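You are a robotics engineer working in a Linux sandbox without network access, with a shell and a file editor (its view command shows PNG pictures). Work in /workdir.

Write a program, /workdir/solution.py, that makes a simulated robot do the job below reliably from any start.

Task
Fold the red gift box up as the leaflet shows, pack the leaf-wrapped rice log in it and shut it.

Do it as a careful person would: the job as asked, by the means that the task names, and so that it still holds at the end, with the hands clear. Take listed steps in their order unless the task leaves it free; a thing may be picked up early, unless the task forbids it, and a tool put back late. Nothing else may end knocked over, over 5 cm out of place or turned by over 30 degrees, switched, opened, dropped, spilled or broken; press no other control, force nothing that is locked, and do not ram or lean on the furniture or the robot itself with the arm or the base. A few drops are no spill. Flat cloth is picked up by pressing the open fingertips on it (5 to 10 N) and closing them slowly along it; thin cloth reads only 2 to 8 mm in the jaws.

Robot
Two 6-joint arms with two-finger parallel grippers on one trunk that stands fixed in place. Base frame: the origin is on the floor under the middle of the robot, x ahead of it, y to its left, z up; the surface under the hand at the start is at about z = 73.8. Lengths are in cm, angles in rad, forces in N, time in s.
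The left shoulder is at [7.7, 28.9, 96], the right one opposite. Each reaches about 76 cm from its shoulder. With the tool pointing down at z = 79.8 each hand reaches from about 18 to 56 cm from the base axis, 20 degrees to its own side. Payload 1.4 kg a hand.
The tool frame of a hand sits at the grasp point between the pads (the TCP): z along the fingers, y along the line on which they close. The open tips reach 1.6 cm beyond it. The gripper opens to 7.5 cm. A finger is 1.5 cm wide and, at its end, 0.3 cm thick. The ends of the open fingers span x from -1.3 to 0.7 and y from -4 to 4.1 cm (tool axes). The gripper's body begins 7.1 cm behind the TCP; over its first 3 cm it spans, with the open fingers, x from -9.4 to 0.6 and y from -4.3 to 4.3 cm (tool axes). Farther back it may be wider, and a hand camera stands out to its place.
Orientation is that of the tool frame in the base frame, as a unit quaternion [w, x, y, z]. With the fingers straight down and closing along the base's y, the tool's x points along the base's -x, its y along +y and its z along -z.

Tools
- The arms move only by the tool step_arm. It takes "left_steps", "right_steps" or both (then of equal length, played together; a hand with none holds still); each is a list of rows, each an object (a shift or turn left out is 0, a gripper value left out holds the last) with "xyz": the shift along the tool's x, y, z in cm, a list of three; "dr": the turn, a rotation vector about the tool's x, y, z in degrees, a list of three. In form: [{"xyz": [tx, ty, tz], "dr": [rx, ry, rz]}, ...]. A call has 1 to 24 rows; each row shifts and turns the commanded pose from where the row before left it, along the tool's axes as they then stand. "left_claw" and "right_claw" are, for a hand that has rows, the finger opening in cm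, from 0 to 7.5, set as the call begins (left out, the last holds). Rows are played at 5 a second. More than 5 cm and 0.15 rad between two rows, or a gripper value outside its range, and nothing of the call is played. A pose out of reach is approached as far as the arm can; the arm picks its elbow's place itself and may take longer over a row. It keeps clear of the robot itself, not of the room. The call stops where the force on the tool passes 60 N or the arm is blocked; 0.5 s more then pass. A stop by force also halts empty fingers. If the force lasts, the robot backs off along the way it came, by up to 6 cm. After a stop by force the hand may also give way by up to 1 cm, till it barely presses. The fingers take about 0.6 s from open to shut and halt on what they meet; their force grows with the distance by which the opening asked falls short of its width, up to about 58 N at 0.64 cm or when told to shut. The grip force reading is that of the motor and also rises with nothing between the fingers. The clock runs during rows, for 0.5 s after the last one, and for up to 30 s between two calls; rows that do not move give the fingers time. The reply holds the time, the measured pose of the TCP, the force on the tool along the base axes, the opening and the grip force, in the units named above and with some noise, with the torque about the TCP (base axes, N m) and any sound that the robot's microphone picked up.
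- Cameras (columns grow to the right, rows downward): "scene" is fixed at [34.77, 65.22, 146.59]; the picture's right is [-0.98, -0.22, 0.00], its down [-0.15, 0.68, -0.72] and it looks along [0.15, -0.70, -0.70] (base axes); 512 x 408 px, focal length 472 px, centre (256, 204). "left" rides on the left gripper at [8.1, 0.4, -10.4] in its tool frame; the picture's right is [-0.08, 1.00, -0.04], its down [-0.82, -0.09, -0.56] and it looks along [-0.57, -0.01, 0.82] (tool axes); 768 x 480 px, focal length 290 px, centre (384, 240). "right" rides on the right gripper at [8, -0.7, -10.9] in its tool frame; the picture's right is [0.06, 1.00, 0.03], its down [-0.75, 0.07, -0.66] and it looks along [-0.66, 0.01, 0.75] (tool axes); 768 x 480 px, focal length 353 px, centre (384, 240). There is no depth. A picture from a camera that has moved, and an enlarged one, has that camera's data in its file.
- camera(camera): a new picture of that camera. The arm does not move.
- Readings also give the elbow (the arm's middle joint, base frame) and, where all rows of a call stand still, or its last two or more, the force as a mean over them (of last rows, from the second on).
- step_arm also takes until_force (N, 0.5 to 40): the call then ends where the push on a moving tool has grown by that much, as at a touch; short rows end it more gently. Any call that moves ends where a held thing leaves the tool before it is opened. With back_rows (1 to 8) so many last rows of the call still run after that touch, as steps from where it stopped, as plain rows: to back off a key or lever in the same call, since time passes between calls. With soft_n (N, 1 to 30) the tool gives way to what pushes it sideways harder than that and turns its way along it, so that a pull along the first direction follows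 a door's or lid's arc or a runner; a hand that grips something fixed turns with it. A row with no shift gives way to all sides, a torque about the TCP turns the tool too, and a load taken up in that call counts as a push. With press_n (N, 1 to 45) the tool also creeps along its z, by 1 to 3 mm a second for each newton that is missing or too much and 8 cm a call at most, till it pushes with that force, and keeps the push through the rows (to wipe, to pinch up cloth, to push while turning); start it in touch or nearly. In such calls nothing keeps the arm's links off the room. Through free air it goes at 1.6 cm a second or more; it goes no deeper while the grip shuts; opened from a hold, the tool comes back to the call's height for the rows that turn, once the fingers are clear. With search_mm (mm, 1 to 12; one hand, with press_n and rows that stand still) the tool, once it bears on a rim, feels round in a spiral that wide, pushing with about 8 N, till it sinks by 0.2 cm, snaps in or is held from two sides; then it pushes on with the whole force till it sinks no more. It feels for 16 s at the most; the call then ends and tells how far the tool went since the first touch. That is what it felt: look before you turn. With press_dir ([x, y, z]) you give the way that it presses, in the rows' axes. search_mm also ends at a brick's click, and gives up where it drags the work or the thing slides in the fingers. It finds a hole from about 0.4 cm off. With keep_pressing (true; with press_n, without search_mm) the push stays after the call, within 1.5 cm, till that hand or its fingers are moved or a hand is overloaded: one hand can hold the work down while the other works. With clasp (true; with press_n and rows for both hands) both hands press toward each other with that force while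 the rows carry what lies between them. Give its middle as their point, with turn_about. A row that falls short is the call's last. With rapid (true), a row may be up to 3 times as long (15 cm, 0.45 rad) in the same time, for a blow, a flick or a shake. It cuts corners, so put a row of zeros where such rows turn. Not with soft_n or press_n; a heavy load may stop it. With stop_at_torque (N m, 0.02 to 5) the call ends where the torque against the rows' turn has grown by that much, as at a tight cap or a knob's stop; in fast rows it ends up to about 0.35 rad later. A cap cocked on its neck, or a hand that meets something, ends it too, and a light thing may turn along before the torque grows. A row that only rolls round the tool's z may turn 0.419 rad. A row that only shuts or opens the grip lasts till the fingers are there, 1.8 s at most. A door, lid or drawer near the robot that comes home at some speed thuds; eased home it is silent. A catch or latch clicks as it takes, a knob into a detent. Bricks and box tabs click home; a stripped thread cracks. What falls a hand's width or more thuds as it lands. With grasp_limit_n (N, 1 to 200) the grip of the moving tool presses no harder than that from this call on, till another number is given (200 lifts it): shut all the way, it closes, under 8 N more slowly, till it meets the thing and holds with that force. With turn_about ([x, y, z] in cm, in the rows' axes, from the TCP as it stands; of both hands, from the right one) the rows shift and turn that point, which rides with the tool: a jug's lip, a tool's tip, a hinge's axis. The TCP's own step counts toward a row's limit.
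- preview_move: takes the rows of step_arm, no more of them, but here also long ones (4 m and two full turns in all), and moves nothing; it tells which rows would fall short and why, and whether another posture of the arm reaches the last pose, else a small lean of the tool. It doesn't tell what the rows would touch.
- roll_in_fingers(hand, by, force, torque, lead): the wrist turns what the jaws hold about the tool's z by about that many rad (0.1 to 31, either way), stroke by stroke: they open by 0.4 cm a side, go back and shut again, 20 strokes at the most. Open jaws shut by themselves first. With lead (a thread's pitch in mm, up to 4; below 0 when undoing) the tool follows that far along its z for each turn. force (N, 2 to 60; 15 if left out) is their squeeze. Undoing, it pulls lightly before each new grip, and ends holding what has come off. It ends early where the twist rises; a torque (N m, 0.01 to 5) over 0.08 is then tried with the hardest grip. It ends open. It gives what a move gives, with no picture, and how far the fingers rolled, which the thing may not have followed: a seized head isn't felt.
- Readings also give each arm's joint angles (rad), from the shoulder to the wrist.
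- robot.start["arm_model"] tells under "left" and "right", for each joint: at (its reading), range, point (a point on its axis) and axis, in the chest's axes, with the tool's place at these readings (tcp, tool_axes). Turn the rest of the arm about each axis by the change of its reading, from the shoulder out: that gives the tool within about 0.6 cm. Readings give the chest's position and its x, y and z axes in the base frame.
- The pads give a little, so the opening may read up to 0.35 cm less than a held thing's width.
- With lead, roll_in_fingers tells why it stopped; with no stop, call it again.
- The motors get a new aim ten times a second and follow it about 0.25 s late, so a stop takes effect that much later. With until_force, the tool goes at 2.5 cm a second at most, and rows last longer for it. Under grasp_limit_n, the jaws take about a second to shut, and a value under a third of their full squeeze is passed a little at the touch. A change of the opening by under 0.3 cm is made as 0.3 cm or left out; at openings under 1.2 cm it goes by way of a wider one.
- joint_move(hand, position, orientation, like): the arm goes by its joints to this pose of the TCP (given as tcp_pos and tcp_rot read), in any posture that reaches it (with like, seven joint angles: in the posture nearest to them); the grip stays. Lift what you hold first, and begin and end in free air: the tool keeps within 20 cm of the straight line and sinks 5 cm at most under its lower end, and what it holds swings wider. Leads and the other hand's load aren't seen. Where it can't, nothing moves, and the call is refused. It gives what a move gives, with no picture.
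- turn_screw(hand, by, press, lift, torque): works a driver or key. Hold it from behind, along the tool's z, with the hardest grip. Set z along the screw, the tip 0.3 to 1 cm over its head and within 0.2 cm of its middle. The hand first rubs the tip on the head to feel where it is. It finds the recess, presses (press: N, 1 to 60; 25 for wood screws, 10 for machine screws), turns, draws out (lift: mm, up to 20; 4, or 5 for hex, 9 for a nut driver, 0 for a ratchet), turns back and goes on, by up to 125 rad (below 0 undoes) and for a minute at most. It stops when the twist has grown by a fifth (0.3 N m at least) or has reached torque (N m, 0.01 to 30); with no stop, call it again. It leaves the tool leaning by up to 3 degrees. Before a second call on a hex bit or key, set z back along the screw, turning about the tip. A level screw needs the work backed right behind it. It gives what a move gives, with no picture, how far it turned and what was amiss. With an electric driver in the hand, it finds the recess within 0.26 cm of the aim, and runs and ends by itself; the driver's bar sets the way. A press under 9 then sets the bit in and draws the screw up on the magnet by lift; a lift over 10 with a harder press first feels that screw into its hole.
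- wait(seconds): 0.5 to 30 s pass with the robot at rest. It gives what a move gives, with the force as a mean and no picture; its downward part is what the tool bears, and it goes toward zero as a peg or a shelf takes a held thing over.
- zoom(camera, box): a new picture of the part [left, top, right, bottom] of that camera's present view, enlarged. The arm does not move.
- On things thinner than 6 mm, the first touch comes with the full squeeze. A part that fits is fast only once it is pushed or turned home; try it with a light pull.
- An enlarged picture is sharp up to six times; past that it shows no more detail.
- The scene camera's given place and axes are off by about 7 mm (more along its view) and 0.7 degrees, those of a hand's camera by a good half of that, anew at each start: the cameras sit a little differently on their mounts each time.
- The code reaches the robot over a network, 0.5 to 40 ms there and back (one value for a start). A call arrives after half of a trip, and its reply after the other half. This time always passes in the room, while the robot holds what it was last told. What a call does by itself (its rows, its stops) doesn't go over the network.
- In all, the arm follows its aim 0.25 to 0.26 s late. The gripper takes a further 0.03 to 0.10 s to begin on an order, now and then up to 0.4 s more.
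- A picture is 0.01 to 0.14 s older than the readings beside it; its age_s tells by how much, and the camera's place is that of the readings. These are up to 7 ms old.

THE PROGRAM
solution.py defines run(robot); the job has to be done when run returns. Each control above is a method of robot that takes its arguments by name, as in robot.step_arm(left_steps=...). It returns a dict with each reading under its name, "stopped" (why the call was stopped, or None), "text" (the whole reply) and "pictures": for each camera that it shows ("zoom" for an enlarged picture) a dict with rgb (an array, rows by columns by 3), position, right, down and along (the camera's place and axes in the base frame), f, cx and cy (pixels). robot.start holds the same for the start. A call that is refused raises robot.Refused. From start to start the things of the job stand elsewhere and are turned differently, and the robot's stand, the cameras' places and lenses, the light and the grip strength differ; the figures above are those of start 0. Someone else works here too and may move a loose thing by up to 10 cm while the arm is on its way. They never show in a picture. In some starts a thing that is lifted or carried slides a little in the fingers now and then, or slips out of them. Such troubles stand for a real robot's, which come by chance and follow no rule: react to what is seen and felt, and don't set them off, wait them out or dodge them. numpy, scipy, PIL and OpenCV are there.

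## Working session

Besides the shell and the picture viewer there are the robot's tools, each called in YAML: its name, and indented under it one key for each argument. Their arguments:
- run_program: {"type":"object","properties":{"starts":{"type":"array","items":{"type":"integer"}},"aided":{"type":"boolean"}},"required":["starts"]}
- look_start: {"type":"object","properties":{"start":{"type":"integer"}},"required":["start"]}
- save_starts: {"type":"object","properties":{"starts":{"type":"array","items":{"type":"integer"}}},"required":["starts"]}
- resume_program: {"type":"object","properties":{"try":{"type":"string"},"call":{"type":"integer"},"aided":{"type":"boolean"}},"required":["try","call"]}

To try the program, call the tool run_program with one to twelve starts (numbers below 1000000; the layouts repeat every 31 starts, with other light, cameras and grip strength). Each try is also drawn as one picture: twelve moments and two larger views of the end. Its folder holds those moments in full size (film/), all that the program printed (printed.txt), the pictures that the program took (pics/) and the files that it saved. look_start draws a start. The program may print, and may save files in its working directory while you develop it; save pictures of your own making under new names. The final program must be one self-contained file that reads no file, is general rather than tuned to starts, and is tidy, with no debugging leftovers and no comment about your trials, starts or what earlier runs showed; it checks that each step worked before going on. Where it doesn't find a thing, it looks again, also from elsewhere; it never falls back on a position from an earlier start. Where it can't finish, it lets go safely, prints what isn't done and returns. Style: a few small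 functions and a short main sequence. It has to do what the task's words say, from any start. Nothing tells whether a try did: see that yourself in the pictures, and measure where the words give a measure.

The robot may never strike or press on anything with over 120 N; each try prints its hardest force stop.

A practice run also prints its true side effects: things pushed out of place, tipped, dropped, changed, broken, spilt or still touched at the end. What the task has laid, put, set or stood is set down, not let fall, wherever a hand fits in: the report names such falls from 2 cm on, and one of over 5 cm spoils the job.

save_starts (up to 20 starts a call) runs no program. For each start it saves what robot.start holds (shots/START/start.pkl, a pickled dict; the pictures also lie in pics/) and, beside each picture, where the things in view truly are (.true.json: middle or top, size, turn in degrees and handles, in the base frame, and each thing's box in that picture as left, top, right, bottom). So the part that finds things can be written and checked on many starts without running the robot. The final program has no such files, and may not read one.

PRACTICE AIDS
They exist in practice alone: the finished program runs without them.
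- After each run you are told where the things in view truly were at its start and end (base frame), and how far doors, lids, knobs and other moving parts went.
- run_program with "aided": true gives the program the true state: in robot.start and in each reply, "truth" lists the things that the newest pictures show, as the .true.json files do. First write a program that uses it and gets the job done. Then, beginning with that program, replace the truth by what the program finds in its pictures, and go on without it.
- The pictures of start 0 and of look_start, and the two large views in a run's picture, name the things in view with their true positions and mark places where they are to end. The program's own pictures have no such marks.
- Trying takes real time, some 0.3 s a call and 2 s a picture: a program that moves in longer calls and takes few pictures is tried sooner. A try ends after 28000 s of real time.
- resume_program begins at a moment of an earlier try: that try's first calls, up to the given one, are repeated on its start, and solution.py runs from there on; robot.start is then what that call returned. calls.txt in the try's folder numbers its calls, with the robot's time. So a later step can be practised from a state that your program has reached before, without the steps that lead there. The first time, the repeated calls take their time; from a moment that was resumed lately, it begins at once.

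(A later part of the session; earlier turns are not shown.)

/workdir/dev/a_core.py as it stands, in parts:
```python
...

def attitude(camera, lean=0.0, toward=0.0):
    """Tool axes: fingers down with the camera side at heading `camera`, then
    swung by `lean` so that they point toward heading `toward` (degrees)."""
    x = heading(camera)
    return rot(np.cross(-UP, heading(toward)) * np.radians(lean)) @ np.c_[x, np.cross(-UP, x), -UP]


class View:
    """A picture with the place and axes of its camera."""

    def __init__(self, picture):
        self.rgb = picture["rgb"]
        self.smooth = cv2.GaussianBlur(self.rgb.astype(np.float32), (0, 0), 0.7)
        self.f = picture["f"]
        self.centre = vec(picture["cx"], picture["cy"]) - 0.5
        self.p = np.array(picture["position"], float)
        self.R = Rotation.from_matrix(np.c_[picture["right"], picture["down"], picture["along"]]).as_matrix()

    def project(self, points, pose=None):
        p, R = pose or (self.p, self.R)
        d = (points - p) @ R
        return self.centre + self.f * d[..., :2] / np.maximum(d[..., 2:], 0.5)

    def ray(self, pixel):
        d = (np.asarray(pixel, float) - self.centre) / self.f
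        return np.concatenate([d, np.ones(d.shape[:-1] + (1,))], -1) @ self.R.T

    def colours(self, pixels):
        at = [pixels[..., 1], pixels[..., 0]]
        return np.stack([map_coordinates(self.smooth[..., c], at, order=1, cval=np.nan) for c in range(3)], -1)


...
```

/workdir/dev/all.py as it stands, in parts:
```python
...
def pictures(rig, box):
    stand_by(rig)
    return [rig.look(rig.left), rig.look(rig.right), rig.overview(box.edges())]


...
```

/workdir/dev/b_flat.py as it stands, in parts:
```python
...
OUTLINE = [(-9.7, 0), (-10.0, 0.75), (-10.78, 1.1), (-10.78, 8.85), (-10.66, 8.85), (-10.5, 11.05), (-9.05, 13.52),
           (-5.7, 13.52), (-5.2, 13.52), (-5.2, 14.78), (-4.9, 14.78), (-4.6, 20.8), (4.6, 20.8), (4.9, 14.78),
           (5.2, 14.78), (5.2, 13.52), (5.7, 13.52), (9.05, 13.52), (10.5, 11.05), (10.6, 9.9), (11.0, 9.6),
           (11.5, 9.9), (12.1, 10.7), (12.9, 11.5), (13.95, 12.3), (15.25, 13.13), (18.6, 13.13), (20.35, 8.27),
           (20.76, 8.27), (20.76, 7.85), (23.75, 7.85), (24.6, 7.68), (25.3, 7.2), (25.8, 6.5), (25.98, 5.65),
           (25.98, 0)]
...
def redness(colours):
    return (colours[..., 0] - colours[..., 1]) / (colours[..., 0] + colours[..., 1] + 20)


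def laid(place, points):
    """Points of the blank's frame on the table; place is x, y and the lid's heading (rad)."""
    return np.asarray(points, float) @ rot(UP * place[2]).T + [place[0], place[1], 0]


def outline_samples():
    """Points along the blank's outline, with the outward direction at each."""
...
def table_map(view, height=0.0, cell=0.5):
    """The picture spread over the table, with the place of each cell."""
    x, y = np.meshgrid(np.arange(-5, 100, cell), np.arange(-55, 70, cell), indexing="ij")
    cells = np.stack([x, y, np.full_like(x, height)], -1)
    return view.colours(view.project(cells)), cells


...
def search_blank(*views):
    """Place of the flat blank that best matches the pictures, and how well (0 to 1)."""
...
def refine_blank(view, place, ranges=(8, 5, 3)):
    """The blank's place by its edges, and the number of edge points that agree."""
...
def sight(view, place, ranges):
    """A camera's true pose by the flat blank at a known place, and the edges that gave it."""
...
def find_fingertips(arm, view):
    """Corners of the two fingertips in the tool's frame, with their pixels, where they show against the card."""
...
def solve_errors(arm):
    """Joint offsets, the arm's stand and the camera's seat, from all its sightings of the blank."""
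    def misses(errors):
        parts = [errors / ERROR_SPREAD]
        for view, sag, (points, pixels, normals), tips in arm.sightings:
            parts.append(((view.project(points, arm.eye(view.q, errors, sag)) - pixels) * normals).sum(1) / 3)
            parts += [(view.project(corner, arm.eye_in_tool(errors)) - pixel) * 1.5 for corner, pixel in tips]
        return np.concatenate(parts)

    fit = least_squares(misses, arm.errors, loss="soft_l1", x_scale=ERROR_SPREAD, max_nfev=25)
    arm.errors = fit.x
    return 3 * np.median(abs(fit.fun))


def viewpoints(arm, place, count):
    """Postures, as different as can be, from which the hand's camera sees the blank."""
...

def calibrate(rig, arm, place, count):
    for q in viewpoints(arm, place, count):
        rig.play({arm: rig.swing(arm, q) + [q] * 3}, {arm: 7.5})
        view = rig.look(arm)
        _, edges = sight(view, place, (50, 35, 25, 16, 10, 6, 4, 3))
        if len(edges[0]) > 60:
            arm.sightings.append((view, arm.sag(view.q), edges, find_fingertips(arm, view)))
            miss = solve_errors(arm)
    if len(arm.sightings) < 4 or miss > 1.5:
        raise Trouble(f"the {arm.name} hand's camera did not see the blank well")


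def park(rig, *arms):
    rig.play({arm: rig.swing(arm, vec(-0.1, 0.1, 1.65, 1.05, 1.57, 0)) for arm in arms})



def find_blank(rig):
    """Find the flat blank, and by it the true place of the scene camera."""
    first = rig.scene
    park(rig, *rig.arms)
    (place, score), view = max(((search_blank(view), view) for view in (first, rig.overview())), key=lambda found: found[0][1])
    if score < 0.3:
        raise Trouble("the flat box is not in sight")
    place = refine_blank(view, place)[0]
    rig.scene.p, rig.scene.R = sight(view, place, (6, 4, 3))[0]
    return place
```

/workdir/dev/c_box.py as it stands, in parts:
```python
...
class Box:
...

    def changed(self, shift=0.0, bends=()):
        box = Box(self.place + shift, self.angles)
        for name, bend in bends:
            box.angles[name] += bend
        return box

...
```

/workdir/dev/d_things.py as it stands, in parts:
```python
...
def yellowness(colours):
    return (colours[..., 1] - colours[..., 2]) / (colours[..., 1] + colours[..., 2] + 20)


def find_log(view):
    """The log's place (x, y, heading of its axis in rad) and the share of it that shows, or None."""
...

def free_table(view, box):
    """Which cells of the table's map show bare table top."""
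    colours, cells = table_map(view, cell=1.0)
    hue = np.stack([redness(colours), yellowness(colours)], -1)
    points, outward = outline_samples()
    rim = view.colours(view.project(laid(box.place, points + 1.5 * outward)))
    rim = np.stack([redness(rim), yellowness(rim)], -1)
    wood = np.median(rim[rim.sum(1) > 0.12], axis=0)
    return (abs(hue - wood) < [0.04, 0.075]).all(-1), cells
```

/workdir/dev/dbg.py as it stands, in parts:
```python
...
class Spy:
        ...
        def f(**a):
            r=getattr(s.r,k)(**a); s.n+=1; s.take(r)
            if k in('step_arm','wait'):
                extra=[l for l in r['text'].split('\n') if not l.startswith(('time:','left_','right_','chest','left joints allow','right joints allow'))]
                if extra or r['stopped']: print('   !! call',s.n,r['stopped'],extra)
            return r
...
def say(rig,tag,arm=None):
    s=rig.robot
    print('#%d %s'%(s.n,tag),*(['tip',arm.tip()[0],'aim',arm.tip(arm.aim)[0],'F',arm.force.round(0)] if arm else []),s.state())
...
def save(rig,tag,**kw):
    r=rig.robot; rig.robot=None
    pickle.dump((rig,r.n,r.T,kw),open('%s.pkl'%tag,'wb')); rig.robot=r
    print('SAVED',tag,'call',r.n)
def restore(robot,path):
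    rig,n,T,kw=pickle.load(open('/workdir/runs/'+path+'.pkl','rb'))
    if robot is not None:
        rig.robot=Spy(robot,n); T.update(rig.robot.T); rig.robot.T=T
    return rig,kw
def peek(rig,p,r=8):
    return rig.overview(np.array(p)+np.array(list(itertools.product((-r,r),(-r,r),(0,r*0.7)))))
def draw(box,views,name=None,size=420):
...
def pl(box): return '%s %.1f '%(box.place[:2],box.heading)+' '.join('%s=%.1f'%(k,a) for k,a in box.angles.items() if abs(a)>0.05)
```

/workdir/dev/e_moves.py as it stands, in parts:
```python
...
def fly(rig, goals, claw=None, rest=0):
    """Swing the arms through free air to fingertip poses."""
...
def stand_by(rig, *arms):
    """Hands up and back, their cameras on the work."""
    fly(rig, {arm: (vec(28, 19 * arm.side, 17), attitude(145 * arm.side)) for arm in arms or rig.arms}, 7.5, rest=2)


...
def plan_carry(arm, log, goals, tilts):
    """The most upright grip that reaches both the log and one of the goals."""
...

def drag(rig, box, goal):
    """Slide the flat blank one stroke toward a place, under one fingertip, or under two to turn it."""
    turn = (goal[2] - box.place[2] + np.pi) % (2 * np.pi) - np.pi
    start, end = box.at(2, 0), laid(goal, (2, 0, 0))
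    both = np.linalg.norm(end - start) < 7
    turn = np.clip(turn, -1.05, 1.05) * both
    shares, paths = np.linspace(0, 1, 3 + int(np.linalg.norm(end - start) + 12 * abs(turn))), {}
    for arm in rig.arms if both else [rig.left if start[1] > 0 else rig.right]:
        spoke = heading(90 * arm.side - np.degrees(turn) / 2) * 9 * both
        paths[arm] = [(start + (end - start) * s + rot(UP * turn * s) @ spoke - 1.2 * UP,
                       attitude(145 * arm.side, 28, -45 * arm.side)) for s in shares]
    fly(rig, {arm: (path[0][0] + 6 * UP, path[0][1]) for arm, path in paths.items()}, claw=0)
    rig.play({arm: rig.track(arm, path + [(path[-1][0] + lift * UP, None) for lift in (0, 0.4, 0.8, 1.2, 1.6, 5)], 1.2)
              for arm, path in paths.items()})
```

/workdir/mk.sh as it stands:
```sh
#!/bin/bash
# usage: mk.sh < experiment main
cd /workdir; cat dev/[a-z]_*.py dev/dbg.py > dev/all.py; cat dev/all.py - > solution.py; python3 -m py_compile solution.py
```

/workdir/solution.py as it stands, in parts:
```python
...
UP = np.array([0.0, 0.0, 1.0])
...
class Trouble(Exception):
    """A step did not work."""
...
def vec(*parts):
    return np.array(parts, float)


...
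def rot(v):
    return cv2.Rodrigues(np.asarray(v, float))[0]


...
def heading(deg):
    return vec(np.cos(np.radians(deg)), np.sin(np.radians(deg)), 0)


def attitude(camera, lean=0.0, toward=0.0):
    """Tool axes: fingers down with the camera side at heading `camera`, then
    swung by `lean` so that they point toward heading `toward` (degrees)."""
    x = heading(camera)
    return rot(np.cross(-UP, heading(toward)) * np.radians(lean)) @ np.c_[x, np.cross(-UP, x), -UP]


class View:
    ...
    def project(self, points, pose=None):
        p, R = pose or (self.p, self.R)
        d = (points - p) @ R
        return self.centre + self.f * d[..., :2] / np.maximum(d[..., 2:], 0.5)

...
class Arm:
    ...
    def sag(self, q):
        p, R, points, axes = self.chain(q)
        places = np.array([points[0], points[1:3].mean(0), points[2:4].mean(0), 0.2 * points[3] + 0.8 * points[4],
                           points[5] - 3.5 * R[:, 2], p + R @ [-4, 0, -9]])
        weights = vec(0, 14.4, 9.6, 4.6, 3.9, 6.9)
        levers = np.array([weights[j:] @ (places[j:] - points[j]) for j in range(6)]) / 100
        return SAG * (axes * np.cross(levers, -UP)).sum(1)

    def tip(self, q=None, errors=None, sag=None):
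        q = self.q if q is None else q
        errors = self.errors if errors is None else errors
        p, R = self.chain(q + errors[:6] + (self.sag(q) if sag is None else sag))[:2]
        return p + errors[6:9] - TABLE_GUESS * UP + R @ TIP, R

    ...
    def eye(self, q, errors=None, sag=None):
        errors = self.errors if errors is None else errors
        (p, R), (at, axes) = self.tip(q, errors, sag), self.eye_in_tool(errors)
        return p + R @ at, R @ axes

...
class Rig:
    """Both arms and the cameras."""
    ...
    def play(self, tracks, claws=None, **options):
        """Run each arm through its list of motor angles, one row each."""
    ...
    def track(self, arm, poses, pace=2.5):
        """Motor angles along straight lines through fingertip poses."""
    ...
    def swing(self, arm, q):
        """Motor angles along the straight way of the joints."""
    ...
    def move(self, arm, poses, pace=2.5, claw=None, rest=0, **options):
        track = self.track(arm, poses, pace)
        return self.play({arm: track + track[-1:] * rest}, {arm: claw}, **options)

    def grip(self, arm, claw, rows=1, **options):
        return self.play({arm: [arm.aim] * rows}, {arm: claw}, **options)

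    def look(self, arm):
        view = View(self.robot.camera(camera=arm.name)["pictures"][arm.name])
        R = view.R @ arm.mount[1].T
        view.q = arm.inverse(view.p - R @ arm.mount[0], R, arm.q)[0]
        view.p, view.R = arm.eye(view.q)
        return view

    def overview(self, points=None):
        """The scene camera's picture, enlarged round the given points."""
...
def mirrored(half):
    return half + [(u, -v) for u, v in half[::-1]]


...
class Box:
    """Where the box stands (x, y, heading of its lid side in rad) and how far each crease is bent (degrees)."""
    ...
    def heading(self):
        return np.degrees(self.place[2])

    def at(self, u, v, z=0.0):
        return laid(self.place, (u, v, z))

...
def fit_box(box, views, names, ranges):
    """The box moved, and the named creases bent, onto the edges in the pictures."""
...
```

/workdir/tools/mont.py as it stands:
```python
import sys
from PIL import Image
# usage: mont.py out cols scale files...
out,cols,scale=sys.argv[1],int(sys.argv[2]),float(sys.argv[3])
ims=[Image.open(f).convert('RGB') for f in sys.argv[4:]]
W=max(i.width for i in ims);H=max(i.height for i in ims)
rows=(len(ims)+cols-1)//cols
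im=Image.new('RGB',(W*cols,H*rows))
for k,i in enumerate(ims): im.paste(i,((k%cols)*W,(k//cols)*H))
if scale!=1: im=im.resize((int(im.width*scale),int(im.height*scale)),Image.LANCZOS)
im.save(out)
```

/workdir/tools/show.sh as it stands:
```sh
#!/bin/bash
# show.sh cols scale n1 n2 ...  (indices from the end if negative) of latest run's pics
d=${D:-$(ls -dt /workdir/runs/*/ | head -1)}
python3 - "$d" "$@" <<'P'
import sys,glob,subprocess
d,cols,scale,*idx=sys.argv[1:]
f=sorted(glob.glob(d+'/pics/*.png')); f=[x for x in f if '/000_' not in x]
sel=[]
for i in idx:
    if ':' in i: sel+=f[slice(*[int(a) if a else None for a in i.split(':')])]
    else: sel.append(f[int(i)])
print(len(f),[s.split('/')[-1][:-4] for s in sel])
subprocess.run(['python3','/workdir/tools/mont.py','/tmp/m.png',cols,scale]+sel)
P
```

```bash
cd /workdir && python3 - <<'E'
s=open('dev/b_flat.py').read()
s=s[:s.index('def calibrate')]+'''def park(rig, *arms):
    rig.play({arm: rig.swing(arm, vec(0, -0.3, 2.05, 1.38, 1.57, 0)) for arm in arms})


def spot_blank(rig):
    """The flat blank's place by the scene camera, with the enlarged picture that gave it."""
    for _ in range(3):
        place, score = search_blank(rig.overview())
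        if score > 0.35:
            view = rig.overview(laid(place, outline_samples()[0]))
            return refine_blank(view, place, (14, 8, 5, 3))[0], view
    raise Trouble("the flat box is not in sight")


def calibrate(rig):
    """Use the flat blank as a target to learn where the cameras and fingertips truly are. Returns its place."""
    park(rig, *rig.arms)
    place, view = spot_blank(rig)
    rig.scene.p, rig.scene.R = sight(view, place, (6, 4, 3))[0]
    for arm in rig.arms:
        for _ in range(3):
            arm.sightings, miss = [], np.inf
            for q in viewpoints(arm, place, 7):
                rig.play({arm: rig.swing(arm, q) + [q] * 3}, {arm: 7.5})
                view = rig.look(arm)
                edges = sight(view, place, (50, 35, 25, 16, 10, 6, 4, 3))[1]
                if len(edges[0]) > 60:
                    arm.sightings.append((view, arm.sag(view.q), edges, find_fingertips(arm, view)))
                    miss = solve_errors(arm)
            park(rig, arm)
            before, place = place, spot_blank(rig)[0]
            if len(arm.sightings) > 3 and miss < 1.2 and np.linalg.norm(laid(place, (20, 0, 0)) - laid(before, (20, 0, 0))) < 0.4:
                break
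            arm.errors = np.zeros(15)
        else:
            raise Trouble(f"the {arm.name} hand could not be calibrated")
    return place
'''
open('dev/b_flat.py','w').write(s)

s=open('dev/d_things.py').read()
s=s[:s.index('def free_table')]+'''def bare_table(view, box):
    """Which cells of the table's map show bare table top."""
    colours = table_map(view, cell=1.0)[0]
    points, outward = outline_samples()
    rim = view.colours(view.project(laid(box.place, points + 1.5 * outward)))
    hue, rim = (np.stack([redness(c), yellowness(c)], -1) for c in (colours, rim))
    return (abs(hue - np.median(rim[rim.sum(1) > 0.12], axis=0)) < [0.04, 0.075]).all(-1)


def find_room(views, box, log):
    """Where on the table to fold the box (x, y), and where the log is out of the way meanwhile."""
    cells = table_map(views[0], cell=1.0)[1]
    free = sum(cv2.morphologyEx(bare_table(view, box).astype(np.uint8), cv2.MORPH_OPEN, np.ones((3, 3))) * weight
               for view, weight in zip(views, [3] + [1] * len(views))) >= 3
    free = free.astype(np.uint8)
    for points in (box.edges(), laid(log, mirrored([(-8, 4), (8, 4)]) @ np.eye(2, 3))):
        cv2.fillConvexPoly(free, cv2.convexHull(np.round((points - cells[0, 0])[:, 1::-1]).astype(np.int32)), 1)
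    free = cv2.morphologyEx(free, cv2.MORPH_CLOSE, np.ones((3, 3)))
    y = np.arange(-25, 30)

    def step_at(line):
        rows = np.round(line[0] + line[1] * y - cells[0, 0, 0]).astype(int) + np.arange(-5, 5)[:, None]
        return (free[rows, y - int(cells[0, 0, 1])].mean(1) * np.sign(np.arange(-5, 5) + 0.5)).sum()

    edge, slope = max(itertools.product(range(14, 42), np.arange(-0.4, 0.41, 0.04)), key=step_at)
    centre = vec(np.clip(edge + 18, 39, 45), 3)
    clearance = cv2.distanceTransform(free, cv2.DIST_L2, 5)
    spots = [vec(*centre + (far * heading(way))[:2], np.radians(way + 90)) for far in (29, 31) for way in range(-60, -34, 5)]
    return centre, max(spots, key=lambda s: min(clearance[tuple((s[:2] - cells[0, 0, :2]).astype(int))], 9)
                       - 0.1 * np.linalg.norm(s[:2] - centre - [19, -22])), (edge, slope, free)
'''
open('dev/d_things.py','w').write(s)

s=open('dev/e_moves.py').read()
s=s[:s.index('def drag')]+'''def spot_log(rig):
    """The log's place, from wherever it shows best."""
    for attempt in range(2):
        views = [rig.overview()] + [rig.look(arm) for arm in rig.arms if attempt]
        place, shown = max(filter(None, map(find_log, views)), key=lambda found: found[1], default=(None, 0))
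        if shown > (0.4 if attempt else 0.8):
            return place
        stand_by(rig)
    raise Trouble("the log is not in sight")


def pick_log(rig, goals, tilts):
    """Take hold of the log softly. Returns the arm, and its pose for putting the log down at a goal."""
    log = spot_log(rig)
    for _ in range(6):
        plans = ((arm, plan_carry(arm, log, goals, tilts)) for arm in (rig.right, rig.left))
        arm, grips = next((plan for plan in plans if plan[1]), (None, None))
        if not grips:
            raise Trouble("the log is out of reach")
        p, R = grips[0]
        fly(rig, {arm: (p + 8 * UP, R)}, 7.5, rest=2)
        seen = find_log(rig.look(arm))
        before, log = log, seen[0] if seen and seen[1] > 0.7 else spot_log(rig)
        if np.linalg.norm(log[:2] - before[:2]) < 1.0 and abs(np.sin(log[2] - before[2])) < 0.12:
            p = p + np.r_[log[:2] - before[:2], 0]
            fly(rig, {arm: (p + 8 * UP, R)})
            rig.move(arm, [(p, R)], 1.5, rest=1)
            rig.grip(arm, 0, grasp_limit_n=4.5)
            if 3.5 < arm.opening < 5.4:
                return arm, grips[1]
            let_go(rig, arm, 7.5)
            log = spot_log(rig)
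    raise Trouble("the log could not be gripped")


def let_go(rig, arm, opening):
    rig.grip(arm, opening, grasp_limit_n=200)
    rig.move(arm, [(arm.tip(arm.aim)[0] + 8 * UP, None)], 1.5)
    stand_by(rig, arm)


def put_log_aside(rig, spot):
    for _ in range(4):
        if np.linalg.norm(spot_log(rig)[:2] - spot[:2]) < 2.5:
            return
        arm, (p, R) = pick_log(rig, [spot + [0, 0, turn] for turn in (0, 0.25, -0.25)], (0, 10, -10, 20, -20))
        rig.move(arm, [(arm.tip(arm.aim)[0] + 1.8 * UP, None), (p + 1.8 * UP, R), (p, R)], 1.2, rest=1)
        let_go(rig, arm, 6.5)
    raise Trouble("the log could not be put aside")


def spoke(box, centre, way):
    """The farthest point of the blank in a direction that a fingertip can safely press."""
    outline = laid(box.place, mirrored(OUTLINE) @ np.eye(2, 3))[:, :2].astype(np.float32)
    return next(far * way for far in range(14, 0, -1) if cv2.pointPolygonTest(outline, tuple((centre + far * way)[:2]), True) > 2.2)


def drag(rig, box, goal):
    """Slide the flat blank one stroke toward a place, under one fingertip, or under two to turn it."""
    start, end = box.at(3, 0), laid(goal, (3, 0, 0))
    both = np.linalg.norm(end - start) < 6
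    turn = np.clip((goal[2] - box.place[2] + np.pi) % (2 * np.pi) - np.pi, -1.0, 1.0) * both
    spokes = ({arm: spoke(box, start, heading(90 * arm.side - np.degrees(turn) / 2)) for arm in rig.arms} if both
              else {rig.left if start[1] > 0 else rig.right: 0 * UP})
    axes = {arm: attitude(145 * arm.side, 28, -45 * arm.side) for arm in spokes}
    lead = dict.fromkeys(spokes, -1.1 * UP)

    def target(arm, share):
        return start + (end - start) * share + rot(UP * turn * share) @ spokes[arm]

    fly(rig, {arm: (target(arm, 0) + 5 * UP, axes[arm]) for arm in spokes}, claw=0)
    for share in [*np.linspace(0, 1, 2 + int(np.linalg.norm(end - start) / 3 + 5 * abs(turn))), 1, 1]:
        rig.play({arm: rig.track(arm, [(target(arm, share) + lead[arm], axes[arm])], 1.5) for arm in spokes})
        for arm in spokes:
            lead[arm] = np.clip(lead[arm] + (target(arm, share) - arm.tip()[0]) * [0.8, 0.8, 0], -4.5, 4.5)
    rig.play({arm: rig.track(arm, [(arm.tip()[0] + lift * UP, None) for lift in (-0.8, 1, 6)], 1.5) for arm in spokes})


def bring_blank(rig, box, goal):
    for _ in range(12):
        if np.linalg.norm(box.place[:2] - goal[:2]) < 1.8 and np.cos(box.place[2] - goal[2]) > np.cos(0.08):
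            return box
        drag(rig, box, goal)
        stand_by(rig)
        views = [rig.look(rig.left), rig.look(rig.right), rig.overview()]
        box = fit_box(Box(search_blank(*views)[0]), views, [], (12, 6, 3))
        say(rig,'drag '+pl(box))
    raise Trouble("the flat box could not be slid into reach")
'''
open('dev/e_moves.py','w').write(s)
E
cat >> dev/dbg.py <<'E'
def guarded(f):
    def run(robot):
        try: f(robot)
        except Trouble as e:
            import traceback; print('TROUBLE',e,[(x.name,x.lineno) for x in traceback.extract_tb(e.__traceback__)][1:])
    return run
E
./mk.sh <<'E'
@guarded
def run(robot):
    rig=Rig(Spy(robot)); box=Box(calibrate(rig)); say(rig,'cal '+pl(box))
    centre,spot,(edge,slope,free)=find_room([rig.overview()]+[s[0] for a in rig.arms for s in a.sightings],box,spot_log(rig)); print(centre,spot,edge,slope)
    cv2.imwrite('free.png',free[::-1,::-1]*255)
    for a in rig.arms: a.sightings=[]
    save(rig,'cal',box=box,centre=centre,spot=spot)
    put_log_aside(rig,spot); say(rig,'aside')
    box=bring_blank(rig,box,vec(*centre,np.radians(95)))
    save(rig,'b',box=box,centre=centre)
E
python3 - <<'E'
s=open('/workdir/dev/b_flat.py').read()
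s=s.replace('''    arm.errors = fit.x
''','''    arm.errors = fit.x
    for view, *_ in arm.sightings:
        view.p, view.R = arm.eye(view.q)
''')
open('/workdir/dev/b_flat.py','w').write(s)
E
sed -n '/^@guarded/,$p' solution.py > /tmp/main.py; ./mk.sh < /tmp/main.py
```

```text
(no output)
```

run_program:
  starts: [0,7,9,21]
  aided: true

```text
start 0: the program ran to its end; ended at 134 s after 111 calls; force stops 0; side effects: none; picture: runs/019_start0/film.png
truly, at the start (base frame, cm): red gift box middle [42.1, 5.6, 73.9], turned -86.0 degrees; leaf-wrapped rice log middle [56.2, -11.8, 76.0], turned -72.0 degrees; red gift box inside top [42.5, 5.6, 74.0], turned -86.0 degrees; red gift box left front ear middle [33.7, 16.1, 73.9], turned to -0.0 degrees (shut 90.0, open 0.0); red gift box front wall middle [34.2, 5.1, 73.9], turned to -0.0 degrees (shut 90.0, open 0.0); red gift box right inner wall middle [43.2, -12.4, 73.9], turned to -0.0 degrees (shut 90.0, open 0.0); red gift box right wall top middle [43.1, -9.4, 73.9], turned to -0.0 degrees (shut 90.0, open 0.0); red gift box left outer wall middle [41.4, 17.5, 73.9], turned to -0.0 degrees (shut 90.0, open 0.0); red gift box right front ear middle [35.1, -5.9, 73.9], turned to -0.0 degrees (shut 90.0, open 0.0); red gift box left wall top middle [41.2, 20.6, 73.9], turned to -0.0 degrees (shut 90.0, open 0.0); red gift box right outer wall middle [42.9, -6.3, 73.9], turned to -0.0 degrees (shut 90.0, open 0.0); red gift box left inner wall middle [41.0, 23.6, 73.9], turned to -0.0 degrees (shut 90.0, open 0.0); red gift box left back ear middle [49.2, 17.1, 73.9], turned to -0.0 degrees (shut 90.0, open 0.0); red gift box back wall middle [50.1, 6.1, 73.9], turned to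 -0.0 degrees (shut 90.0, open 0.0); red gift box right back ear middle [50.6, -5.0, 73.9], turned to -0.0 degrees (shut 90.0, open 0.0); filter chamber middle [44.2, -40.7, 76.5], turned -90.0 degrees
truly, at the end (base frame, cm): red gift box middle [45.0, 4.6, 73.9], turned 1.0 degrees; leaf-wrapped rice log middle [61.8, -18.7, 76.0], turned -51.0 degrees; red gift box inside top [45.0, 5.0, 74.0], turned 1.0 degrees; red gift box left lid wing middle [34.4, 20.3, 73.9], turned to 0.1 degrees (shut 90.0, open 0.0); red gift box left back ear middle [33.8, 12.2, 73.9], turned to 0.0 degrees (shut 90.0, open 0.0); red gift box left inner wall middle [27.0, 4.3, 73.9], turned to -0.0 degrees (shut 90.0, open 0.0); red gift box left wall top middle [30.0, 4.4, 73.9], turned to -0.0 degrees (shut 90.0, open 0.0); red gift box left front ear middle [34.1, -3.4, 73.9], turned to 0.0 degrees (shut 90.0, open 0.0); red gift box left outer wall middle [33.1, 4.4, 73.9], turned to 0.0 degrees (shut 90.0, open 0.0); red gift box lid middle [44.8, 20.4, 73.9], turned to 0.0 degrees (shut 90.0, open 0.0); red gift box back wall middle [44.9, 12.6, 73.9], turned to -0.1 degrees (shut 90.0, open 0.0); red gift box tuck flap middle [44.6, 27.9, 73.9], turned to 0.1 degrees (shut 90.0, open 0.0); red gift box front wall middle [45.2, -3.3, 73.9], turned to 0.0 degrees (shut 90.0, open 0.0); red gift box right lid wing middle [55.1, 20.7, 73.9], turned to 0.1 degrees (shut 90.0, open 0.0); filter chamber middle [44.2, -40.7, 76.5], turned -90.0 degrees; red gift box right back ear middle [56.0, 12.6, 73.9], turned to 0.1 degrees (shut 90.0, open 0.0)
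truly, parts that move: red gift box left front ear turns from 90 (shut) to 0 (open) degrees: -0 at the start, -0 to -0 on the way, 0 at the end; red gift box front wall turns from 90 (shut) to 0 (open) degrees: -0 at the start, -0 to -0 on the way, 0 at the end; red gift box right inner wall turns from 90 (shut) to 0 (open) degrees: -0 at the start, -0 to 0.1 on the way, 0.1 at the end; red gift box right wall top turns from 90 (shut) to 0 (open) degrees: -0 at the start, -0 to 0.4 on the way, 0.4 at the end; red gift box left outer wall turns from 90 (shut) to 0 (open) degrees: -0 at the start, -0 to -0 on the way, 0 at the end; red gift box right front ear turns from 90 (shut) to 0 (open) degrees: -0 at the start, -0 to -0 on the way, 0 at the end; red gift box left wall top turns from 90 (shut) to 0 (open) degrees: -0 at the start, -0 to -0 on the way, -0 at the end; red gift box right outer wall turns from 90 (shut) to 0 (open) degrees: -0 at the start, -0 to -0 on the way, 0 at the end
#37 cal [42.48  4.67] 4.0  box [42.1, 5.6, 73.9] 4 t0 
[45.  3.] [ 63.64 -19.22   0.7 ] 27 -2.220446049250313e-16
SAVED cal call 39
#51 aside box [42.1, 5.6, 73.9] 4 t0 
#66 drag [43.09  3.66] 57.7  box [42.9, 4.6, 73.9] 57 t0 
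#79 drag [45.74  4.01] 84.1  box [45.5, 5.0, 73.9] 84 t0 
#90 drag [45.54  3.86] 87.2  box [45.3, 4.8, 73.9] 87 t0 
#101 drag [45.37  3.7 ] 90.0  box [45.2, 4.7, 73.9] 90 t0 
#111 drag [45.25  3.67] 91.4  box [45.0, 4.6, 73.9] 91 t0 
SAVED b call 111

start 7: the program ran to its end; ended at 53 s after 35 calls; force stops 0; side effects: none; picture: runs/019_start7/film.png
truly, at the start (base frame, cm): red gift box middle [57.2, 23.4, 75.1], turned 79.0 degrees; leaf-wrapped rice log middle [67.1, -1.6, 77.2], turned 101.0 degrees; red gift box inside top [56.8, 23.4, 75.2], turned 79.0 degrees; glass with sweet milk middle [45.4, -50.0, 79.2], turned -34.0 degrees; red gift box tuck flap middle [34.3, 27.9, 75.1], turned to 0.0 degrees (shut 90.0, open 0.0); red gift box left lid wing middle [39.5, 16.3, 75.1], turned to -0.0 degrees (shut 90.0, open 0.0); red gift box lid middle [41.7, 26.5, 75.1], turned to -0.0 degrees (shut 90.0, open 0.0); red gift box back wall middle [49.4, 24.9, 75.1], turned to -0.0 degrees (shut 90.0, open 0.0); filter chamber middle [53.3, -37.3, 77.7], turned -35.0 degrees; red gift box left back ear middle [47.4, 14.0, 75.1], turned to -0.0 degrees (shut 90.0, open 0.0); red gift box right lid wing middle [43.6, 36.6, 75.1], turned to -0.0 degrees (shut 90.0, open 0.0); red gift box right back ear middle [51.7, 35.7, 75.1], turned to -0.0 degrees (shut 90.0, open 0.0); red gift box left outer wall middle [54.8, 11.6, 75.1], turned to 0.0 degrees (shut 90.0, open 0.0); red gift box left wall top middle [54.2, 8.6, 75.1], turned to -0.0 degrees (shut 90.0, open 0.0); red gift box left inner wall middle [53.6, 5.7, 75.1], turned to -0.0 degrees (shut 90.0, open 0.0); red gift box right outer wall middle [59.5, 35.1, 75.1],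 turned to -0.0 degrees (shut 90.0, open 0.0)
truly, at the end (base frame, cm): red gift box middle [57.2, 23.4, 75.1], turned 79.0 degrees; leaf-wrapped rice log middle [67.1, -1.6, 77.2], turned 101.0 degrees; red gift box inside top [56.8, 23.4, 75.2], turned 79.0 degrees; red gift box tuck flap middle [34.3, 27.9, 75.1], turned to 0.0 degrees (shut 90.0, open 0.0); red gift box lid middle [41.7, 26.5, 75.1], turned to -0.0 degrees (shut 90.0, open 0.0); red gift box left lid wing middle [39.5, 16.3, 75.1], turned to -0.0 degrees (shut 90.0, open 0.0); red gift box right lid wing middle [43.6, 36.6, 75.1], turned to -0.0 degrees (shut 90.0, open 0.0); red gift box back wall middle [49.4, 24.9, 75.1], turned to -0.0 degrees (shut 90.0, open 0.0); glass with sweet milk middle [45.4, -50.0, 79.2], turned -34.0 degrees; red gift box left back ear middle [47.4, 14.0, 75.1], turned to -0.0 degrees (shut 90.0, open 0.0); red gift box right back ear middle [51.7, 35.7, 75.1], turned to -0.0 degrees (shut 90.0, open 0.0); filter chamber middle [53.3, -37.3, 77.7], turned -35.0 degrees
truly, parts that move: red gift box tuck flap turns from 90 (shut) to 0 (open) degrees: 0 at the start, 0 to 0 on the way, 0 at the end; red gift box left lid wing turns from 90 (shut) to 0 (open) degrees: -0 at the start, -0 to -0 on the way, -0 at the end; red gift box lid turns from 90 (shut) to 0 (open) degrees: -0 at the start, -0 to -0 on the way, -0 at the end; red gift box back wall turns from 90 (shut) to 0 (open) degrees: -0 at the start, -0 to -0 on the way, -0 at the end; red gift box left back ear turns from 90 (shut) to 0 (open) degrees: -0 at the start, -0 to -0 on the way, -0 at the end; red gift box right lid wing turns from 90 (shut) to 0 (open) degrees: -0 at the start, -0 to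 -0 on the way, -0 at the end; red gift box right back ear turns from 90 (shut) to 0 (open) degrees: -0 at the start, -0 to -0 on the way, -0 at the end; red gift box left outer wall turns from 90 (shut) to 0 (open) degrees: 0 at the start, 0 to 0 on the way, 0 at the end
TROUBLE the right hand could not be calibrated [('run', 897), ('calibrate', 452)]

start 9: the program ran to its end; ended at 144 s after 117 calls; force stops 0; side effects: none; picture: runs/019_start9/film.png
truly, at the start (base frame, cm): red gift box middle [34.0, 15.9, 75.0], turned -149.0 degrees; leaf-wrapped rice log middle [39.8, -15.7, 77.1], turned 148.0 degrees; red gift box inside top [34.2, 15.6, 75.1], turned -149.0 degrees; filter chamber middle [34.9, -42.4, 77.5], turned -50.0 degrees; red gift box front wall middle [29.9, 22.7, 75.0], turned to -0.0 degrees (shut 90.0, open 0.0); red gift box left front ear middle [39.4, 28.3, 75.0], turned to -0.0 degrees (shut 90.0, open 0.0); red gift box left outer wall middle [44.2, 22.1, 75.0], turned to -0.0 degrees (shut 90.0, open 0.0); red gift box back wall middle [38.1, 9.1, 75.0], turned to -0.1 degrees (shut 90.0, open 0.0); glass with sweet milk middle [29.9, -57.3, 78.9], turned -107.0 degrees; red gift box left wall top middle [46.8, 23.7, 75.0], turned to -0.0 degrees (shut 90.0, open 0.0); red gift box right front ear middle [20.5, 16.8, 75.0], turned to -0.0 degrees (shut 90.0, open 0.0); red gift box right outer wall middle [23.8, 9.7, 75.0], turned to -0.0 degrees (shut 90.0, open 0.0); red gift box left back ear middle [47.5, 15.0, 75.1], turned to -0.0 degrees (shut 90.0, open 0.0); red gift box left inner wall middle [49.4, 25.3, 75.0], turned to -0.0 degrees (shut 90.0, open 0.0); red gift box right back ear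 middle [28.6, 3.5, 75.0], turned to -0.0 degrees (shut 90.0, open 0.0); red gift box right wall top middle [21.1, 8.1, 75.0], turned to -0.0 degrees (shut 90.0, open 0.0)
truly, at the end (base frame, cm): red gift box middle [40.3, 3.0, 75.0], turned 3.0 degrees; leaf-wrapped rice log middle [59.5, -19.3, 77.1], turned 131.0 degrees; red gift box inside top [40.3, 3.4, 75.1], turned 3.0 degrees; red gift box left lid wing middle [29.1, 18.3, 75.0], turned to 0.1 degrees (shut 90.0, open 0.0); red gift box left back ear middle [28.9, 10.1, 75.0], turned to 0.1 degrees (shut 90.0, open 0.0); red gift box lid middle [39.5, 18.7, 75.0], turned to 0.0 degrees (shut 90.0, open 0.0); red gift box tuck flap middle [39.1, 26.2, 75.0], turned to 0.0 degrees (shut 90.0, open 0.0); red gift box left front ear middle [29.7, -5.4, 75.0], turned to 0.0 degrees (shut 90.0, open 0.0); red gift box back wall middle [39.9, 10.9, 75.0], turned to -0.0 degrees (shut 90.0, open 0.0); red gift box left outer wall middle [28.4, 2.3, 75.0], turned to -0.0 degrees (shut 90.0, open 0.0); red gift box left wall top middle [25.3, 2.2, 75.0], turned to 0.1 degrees (shut 90.0, open 0.0); red gift box front wall middle [40.7, -4.9, 75.0], turned to 0.0 degrees (shut 90.0, open 0.0); red gift box left inner wall middle [22.3, 2.0, 75.0], turned to 0.0 degrees (shut 90.0, open 0.0); red gift box right lid wing middle [49.8, 19.4, 75.0], turned to 0.1 degrees (shut 90.0, open 0.0); red gift box right back ear middle [50.9, 11.3, 75.0], turned to 0.1 degrees (shut 90.0, open 0.0); filter chamber middle [34.9, -42.4, 77.5], turned -50.0 degrees
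truly, parts that move: red gift box front wall turns from 90 (shut) to 0 (open) degrees: -0 at the start, -0 to -0 on the way, 0 at the end; red gift box left front ear turns from 90 (shut) to 0 (open) degrees: -0 at the start, -0 to -0 on the way, 0 at the end; red gift box left outer wall turns from 90 (shut) to 0 (open) degrees: -0 at the start, -0 to -0 on the way, -0 at the end; red gift box back wall turns from 90 (shut) to 0 (open) degrees: -0.1 at the start, -0.1 to 0 on the way, -0 at the end; red gift box left wall top turns from 90 (shut) to 0 (open) degrees: -0 at the start, -0 to 0.1 on the way, 0.1 at the end; red gift box right front ear turns from 90 (shut) to 0 (open) degrees: -0 at the start, -0 to -0 on the way, 0 at the end; red gift box right outer wall turns from 90 (shut) to 0 (open) degrees: -0 at the start, -0 to -0 on the way, -0 at the end; red gift box left back ear turns from 90 (shut) to 0 (open) degrees: -0 at the start, -0 to 0.1 on the way, 0.1 at the end
   !! call 31 None ['right hand out of reach, approached as far as the arm can: row 4 (row 4: the arm would meet the other arm; short by 0.4 cm and 0.07 rad)']
#37 cal [33.14 16.09] 301.3  box [34.0, 15.9, 75.0] -59 t0 
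[39.  3.] [ 57.64 -19.22   0.7 ] 19 -0.0400000000000002
SAVED cal call 39
#51 aside box [34.0, 15.9, 75.0] -59 t0 
#63 drag [37.44  8.26] 300.9  box [38.4, 8.1, 75.0] -59 t0 
#78 drag [35.27  6.58] 352.7  box [36.2, 6.5, 75.0] -7 t0 
#93 drag [36.97  4.2 ] 45.5  box [37.9, 4.1, 75.0] 46 t0 
#107 drag [39.4   3.19] 88.7  box [40.3, 3.2, 75.0] 89 t0 
#117 drag [39.4   2.99] 92.9  box [40.3, 3.0, 75.0] 93 t0 
SAVED b call 117

start 21: the program ran to its end; ended at 48 s after 41 calls; force stops 0; side effects: none; picture: runs/019_start21/film.png
truly, at the start (base frame, cm): red gift box middle [48.1, 6.6, 74.0], turned -89.0 degrees; leaf-wrapped rice log middle [69.9, -12.1, 76.1], turned -17.0 degrees; red gift box inside top [48.5, 6.6, 74.1], turned -89.0 degrees; glass with sweet milk middle [46.5, -54.7, 78.2], turned -105.0 degrees; filter chamber middle [50.3, -46.7, 76.7], turned -104.0 degrees; coffee serving tray middle [53.8, -70.0, 75.0], turned -124.0 degrees; filter plate middle [68.2, -58.7, 75.0], turned -49.0 degrees; red gift box left inner wall middle [48.0, 24.7, 74.0], turned to -0.0 degrees (shut 90.0, open 0.0); red gift box left front ear middle [40.3, 17.6, 74.0], turned to -0.0 degrees (shut 90.0, open 0.0); red gift box left wall top middle [48.0, 21.7, 74.0], turned to -0.0 degrees (shut 90.0, open 0.0); filter press middle [45.2, -89.7, 75.7], turned -91.0 degrees
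truly, at the end (base frame, cm): red gift box middle [48.1, 6.6, 74.0], turned -89.0 degrees; leaf-wrapped rice log middle [69.9, -12.1, 76.1], turned -17.0 degrees; red gift box inside top [48.5, 6.6, 74.1], turned -89.0 degrees; red gift box left front ear middle [40.3, 17.6, 74.0], turned to -0.0 degrees (shut 90.0, open 0.0); red gift box left inner wall middle [48.0, 24.7, 74.0], turned to -0.0 degrees (shut 90.0, open 0.0); red gift box left wall top middle [48.0, 21.7, 74.0], turned to -0.0 degrees (shut 90.0, open 0.0); red gift box left outer wall middle [48.0, 18.6, 74.0], turned to -0.0 degrees (shut 90.0, open 0.0); red gift box front wall middle [40.2, 6.6, 74.0], turned to -0.0 degrees (shut 90.0, open 0.0); red gift box right front ear middle [40.4, -4.5, 74.0], turned to -0.0 degrees (shut 90.0, open 0.0); filter chamber middle [50.3, -46.7, 76.7], turned -104.0 degrees; red gift box right inner wall middle [48.3, -11.4, 74.0], turned to -0.0 degrees (shut 90.0, open 0.0); glass with sweet milk middle [46.5, -54.7, 78.2], turned -105.0 degrees; red gift box right wall top middle [48.3, -8.4, 74.0], turned to -0.0 degrees (shut 90.0, open 0.0); red gift box right outer wall middle [48.2, -5.3, 74.0], turned to 0.0 degrees (shut 90.0, open 0.0); red gift box left back ear middle [55.8, 17.8, 74.0], turned to -0.0 degrees (shut 90.0, open 0.0)
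truly, parts that move: red gift box left inner wall turns from 90 (shut) to 0 (open) degrees: -0 at the start, -0 to -0 on the way, -0 at the end; red gift box left front ear turns from 90 (shut) to 0 (open) degrees: -0 at the start, -0 to -0 on the way, -0 at the end; red gift box left wall top turns from 90 (shut) to 0 (open) degrees: -0 at the start, -0 to -0 on the way, -0 at the end; red gift box left outer wall turns from 90 (shut) to 0 (open) degrees: -0 at the start, -0 to -0 on the way, -0 at the end; red gift box front wall turns from 90 (shut) to 0 (open) degrees: -0 at the start, -0 to -0 on the way, -0 at the end; red gift box right front ear turns from 90 (shut) to 0 (open) degrees: -0 at the start, -0 to -0 on the way, -0 at the end; red gift box right inner wall turns from 90 (shut) to 0 (open) degrees: -0 at the start, -0 to -0 on the way, -0 at the end; red gift box right wall top turns from 90 (shut) to 0 (open) degrees: -0 at the start, -0 to -0 on the way, -0 at the end
#37 cal [49.1   6.29] 0.6  box [48.1, 6.6, 74.0] 1 t0 
[45.  3.] [ 63.64 -19.22   0.7 ] 38 -2.220446049250313e-16
SAVED cal call 39
TROUBLE the log is out of reach [('run', 902), ('put_log_aside', 793), ('pick_log', 766)]
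```

```bash
cd /workdir
cp /tmp/main.py dev/main_to_B.txt
python3 - <<'E'
s=open('dev/a_core.py').read()
a=s.index('def attitude'); b=s.index('class View')
s=s[:a]+'''def attitude(camera, lean=0.0, toward=0.0, slant=0.0):
    """Tool axes: fingers down with the camera side at heading `camera`, the wrist swung to that side
    by `slant`, and then all swung by `lean` so that the fingers point toward heading `toward` (degrees)."""
    x = heading(camera)
    return (rot(np.cross(-UP, heading(toward)) * np.radians(lean)) @ rot(np.cross(UP, x) * np.radians(slant))
            @ np.c_[x, np.cross(-UP, x), -UP])


'''+s[b:]
open('dev/a_core.py','w').write(s)
s=open('dev/c_box.py').read()
s=s.replace('''    def changed(self''','''    def hand(self, camera, lean=0.0, toward=0.0, slant=0.0):
        return attitude(camera + self.heading, lean, toward + self.heading, slant)

    def changed(self''')
open('dev/c_box.py','w').write(s)
E
cat > dev/f_fold.py <<'E'

# ------------------------------------------------------------------ folding

def hold_down(rig, arm, p, R):
    fly(rig, {arm: (p + 9 * UP, R)}, claw=0)
    rig.move(arm, [(p + UP, R), (p - 1.4 * UP, R)], 1.5)


def back_off(rig, arm, far=8.0):
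    p, R = arm.tip(arm.aim)
    rig.move(arm, [(arm.tip()[0] + UP, R), (arm.tip()[0] + UP - far * R[:, 2], R)], 1.5)
E
cat >> dev/dbg.py <<'E'
def shot(rig,box,tag,arm=None,c=(5,0),r=16):
    peek(rig,box.at(*c),r); say(rig,tag,arm)
E
./mk.sh <<'E'
@guarded
def run(robot):
    rig,kw=restore(robot,'019_start0/b'); box=kw['box']; L,Rt=rig.arms
    hold_down(rig,Rt,box.at(-3.5,0),box.hand(110,45,-20))
    P=lambda u,z,lean,slant,v=3:(box.at(u,v,z),box.hand(90,lean,180,slant))
    fly(rig,{L:P(26.9,5,5,0)},0)
    rig.move(L,[P(26.9,-0.8,5,0)],1.5); rig.move(L,[P(24.6,-0.8,5,0)],0.7); shot(rig,box,'edge',L,(18,0),10)
    for a in [(24.6,1.0,10,0),(24.4,1.6,55,10),(23.5,3,70,25),(22,4.5,84,35),(18,4.5,84,35),(14,4.5,84,30),(11,4.5,84,25),(8,4.5,80,20),(5.3,4.5,55,15)]:
        rig.move(L,[P(*a)],0.8); shot(rig,box,a,L,(14,0),12); rig.look(Rt)
    arc=lambda th,r=4.5:P(5.09+r*np.cos(np.radians(th-4)),0.1+r*np.sin(np.radians(th-4)),np.clip(140-th,10,80),15)
    rig.move(L,[arc(100),arc(110),arc(120)],0.8); shot(rig,box,120,L)
    save(rig,'w',box=box)
    back_off(rig,Rt,14); shot(rig,box,'off',L)
    rig.move(L,[arc(130),arc(140),arc(148)],0.8); shot(rig,box,148,L); rig.look(Rt)
    rig.robot.wait(seconds=8); shot(rig,box,148,L)
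    rig.move(L,[arc(t) for t in range(140,50,-10)],0.8); shot(rig,box,'rest',L)
    back_off(rig,L,6); rig.move(L,[(box.at(16,14,17),attitude(150))])
    V=pictures(rig,box); box.angles['back']=88
    box=fit_box(box,V,['back','lid','tuck'],(25,12,6,3)); draw(box,V,'f'); say(rig,pl(box)); save(rig,'back',box=box,V=V)
E
```

```text
(no output)
```

resume_program:
  try: "019_start0"
  call: 111
  aided: true

```text
start 0: the program ran to its end; ended at 148 s after 18 calls; force stops 0; side effects: gift box is still touched; picture: runs/020_start0/film.png
truly, at the start (base frame, cm): red gift box middle [42.1, 5.6, 73.9], turned -86.0 degrees; leaf-wrapped rice log middle [56.2, -11.8, 76.0], turned -72.0 degrees; red gift box inside top [42.5, 5.6, 74.0], turned -86.0 degrees; red gift box left front ear middle [33.7, 16.1, 73.9], turned to -0.0 degrees (shut 90.0, open 0.0); red gift box front wall middle [34.2, 5.1, 73.9], turned to -0.0 degrees (shut 90.0, open 0.0); red gift box right inner wall middle [43.2, -12.4, 73.9], turned to -0.0 degrees (shut 90.0, open 0.0); red gift box right wall top middle [43.1, -9.4, 73.9], turned to -0.0 degrees (shut 90.0, open 0.0); red gift box left outer wall middle [41.4, 17.5, 73.9], turned to -0.0 degrees (shut 90.0, open 0.0); red gift box right front ear middle [35.1, -5.9, 73.9], turned to -0.0 degrees (shut 90.0, open 0.0); red gift box left wall top middle [41.2, 20.6, 73.9], turned to -0.0 degrees (shut 90.0, open 0.0); red gift box right outer wall middle [42.9, -6.3, 73.9], turned to -0.0 degrees (shut 90.0, open 0.0); red gift box left inner wall middle [41.0, 23.6, 73.9], turned to -0.0 degrees (shut 90.0, open 0.0); red gift box left back ear middle [49.2, 17.1, 73.9], turned to -0.0 degrees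 (shut 90.0, open 0.0); red gift box back wall middle [50.1, 6.1, 73.9], turned to -0.0 degrees (shut 90.0, open 0.0); red gift box right back ear middle [50.6, -5.0, 73.9], turned to -0.0 degrees (shut 90.0, open 0.0); filter chamber middle [44.2, -40.7, 76.5], turned -90.0 degrees
truly, at the end (base frame, cm): red gift box middle [45.6, 4.0, 73.9], turned 3.0 degrees; leaf-wrapped rice log middle [61.8, -18.7, 76.0], turned -51.0 degrees; red gift box inside top [45.6, 4.4, 74.0], turned 3.0 degrees; red gift box front wall middle [46.0, -3.9, 73.9], turned to 0.0 degrees (shut 90.0, open 0.0); red gift box tuck flap middle [44.5, 27.3, 73.9], turned to 0.0 degrees (shut 90.0, open 0.0); red gift box lid middle [44.9, 19.8, 73.9], turned to -0.0 degrees (shut 90.0, open 0.0); red gift box back wall middle [45.3, 11.9, 73.9], turned to 0.0 degrees (shut 90.0, open 0.0); red gift box left lid wing middle [34.5, 19.4, 73.9], turned to 0.1 degrees (shut 90.0, open 0.0); red gift box left front ear middle [35.0, -4.3, 73.9], turned to 0.0 degrees (shut 90.0, open 0.0); red gift box right front ear middle [57.1, -3.2, 73.9], turned to 0.0 degrees (shut 90.0, open 0.0); red gift box left outer wall middle [33.7, 3.4, 73.9], turned to 0.0 degrees (shut 90.0, open 0.0); red gift box right outer wall middle [57.6, 4.6, 73.9], turned to 0.0 degrees (shut 90.0, open 0.0); red gift box left wall top middle [30.6, 3.3, 73.9], turned to -0.0 degrees (shut 90.0, open 0.0); red gift box left back ear middle [34.2, 11.2, 73.9], turned to 0.0 degrees (shut 90.0, open 0.0); red gift box right wall top middle [60.6, 4.7, 73.9], turned to 0.4 degrees (shut 90.0, open 0.0); red gift box right back ear middle [56.3, 12.3, 73.9], turned to 0.1 degrees (shut 90.0, open 0.0)
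truly, parts that move: red gift box left front ear turns from 90 (shut) to 0 (open) degrees: -0 at the start, -0 to -0 on the way, 0 at the end; red gift box front wall turns from 90 (shut) to 0 (open) degrees: -0 at the start, -0 to -0 on the way, 0 at the end; red gift box right inner wall turns from 90 (shut) to 0 (open) degrees: -0 at the start, -0 to 0.1 on the way, 0.1 at the end; red gift box right wall top turns from 90 (shut) to 0 (open) degrees: -0 at the start, -0 to 0.4 on the way, 0.4 at the end; red gift box left outer wall turns from 90 (shut) to 0 (open) degrees: -0 at the start, -0 to -0 on the way, 0 at the end; red gift box right front ear turns from 90 (shut) to 0 (open) degrees: -0 at the start, -0 to -0 on the way, 0 at the end; red gift box left wall top turns from 90 (shut) to 0 (open) degrees: -0 at the start, -0 to -0 on the way, -0 at the end; red gift box right outer wall turns from 90 (shut) to 0 (open) degrees: -0 at the start, -0 to -0 on the way, 0 at the end
#117 edge tip [41.88 30.26 -0.19] aim [41.63 28.19 -0.8 ] F [-0.  4.  6.] box [45.5, 5.2, 73.9] 92 t0 
#119 (24.6, 1.0, 10, 0) tip [41.5  29.12  0.51] aim [41.63 28.19  1.  ] F [ 7.  0. -4.] box [45.6, 4.0, 73.9] 93 t0 B=1 lid=1
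#122 (24.4, 1.6, 55, 10) tip [41.69 28.05  1.52] aim [41.64 27.99  1.6 ] F [-5. -6.  3.] box [45.6, 4.0, 73.9] 93 t0 
#125 (23.5, 3, 70, 25) tip [41.58 27.06  2.53] aim [41.66 27.09  3.  ] F [ 2.  2. -2.] box [45.6, 4.0, 73.9] 93 t0 
#128 (22, 4.5, 84, 35) tip [41.92 25.77  4.49] aim [41.7  25.59  4.5 ] F [0. 1. 2.] box [45.6, 4.0, 73.9] 93 t0 
TROUBLE the left hand cannot reach [41.8 21.6  4.5] [('run', 920), ('move', 220), ('track', 202)]
```

```bash
cd /workdir && tools/show.sh 3 0.6 -9 -8 -6 -7 -5 -1
```

```text
10 ['140_zoom', '142_zoom', '145_zoom', '143_right', '146_right', '152_right']
```

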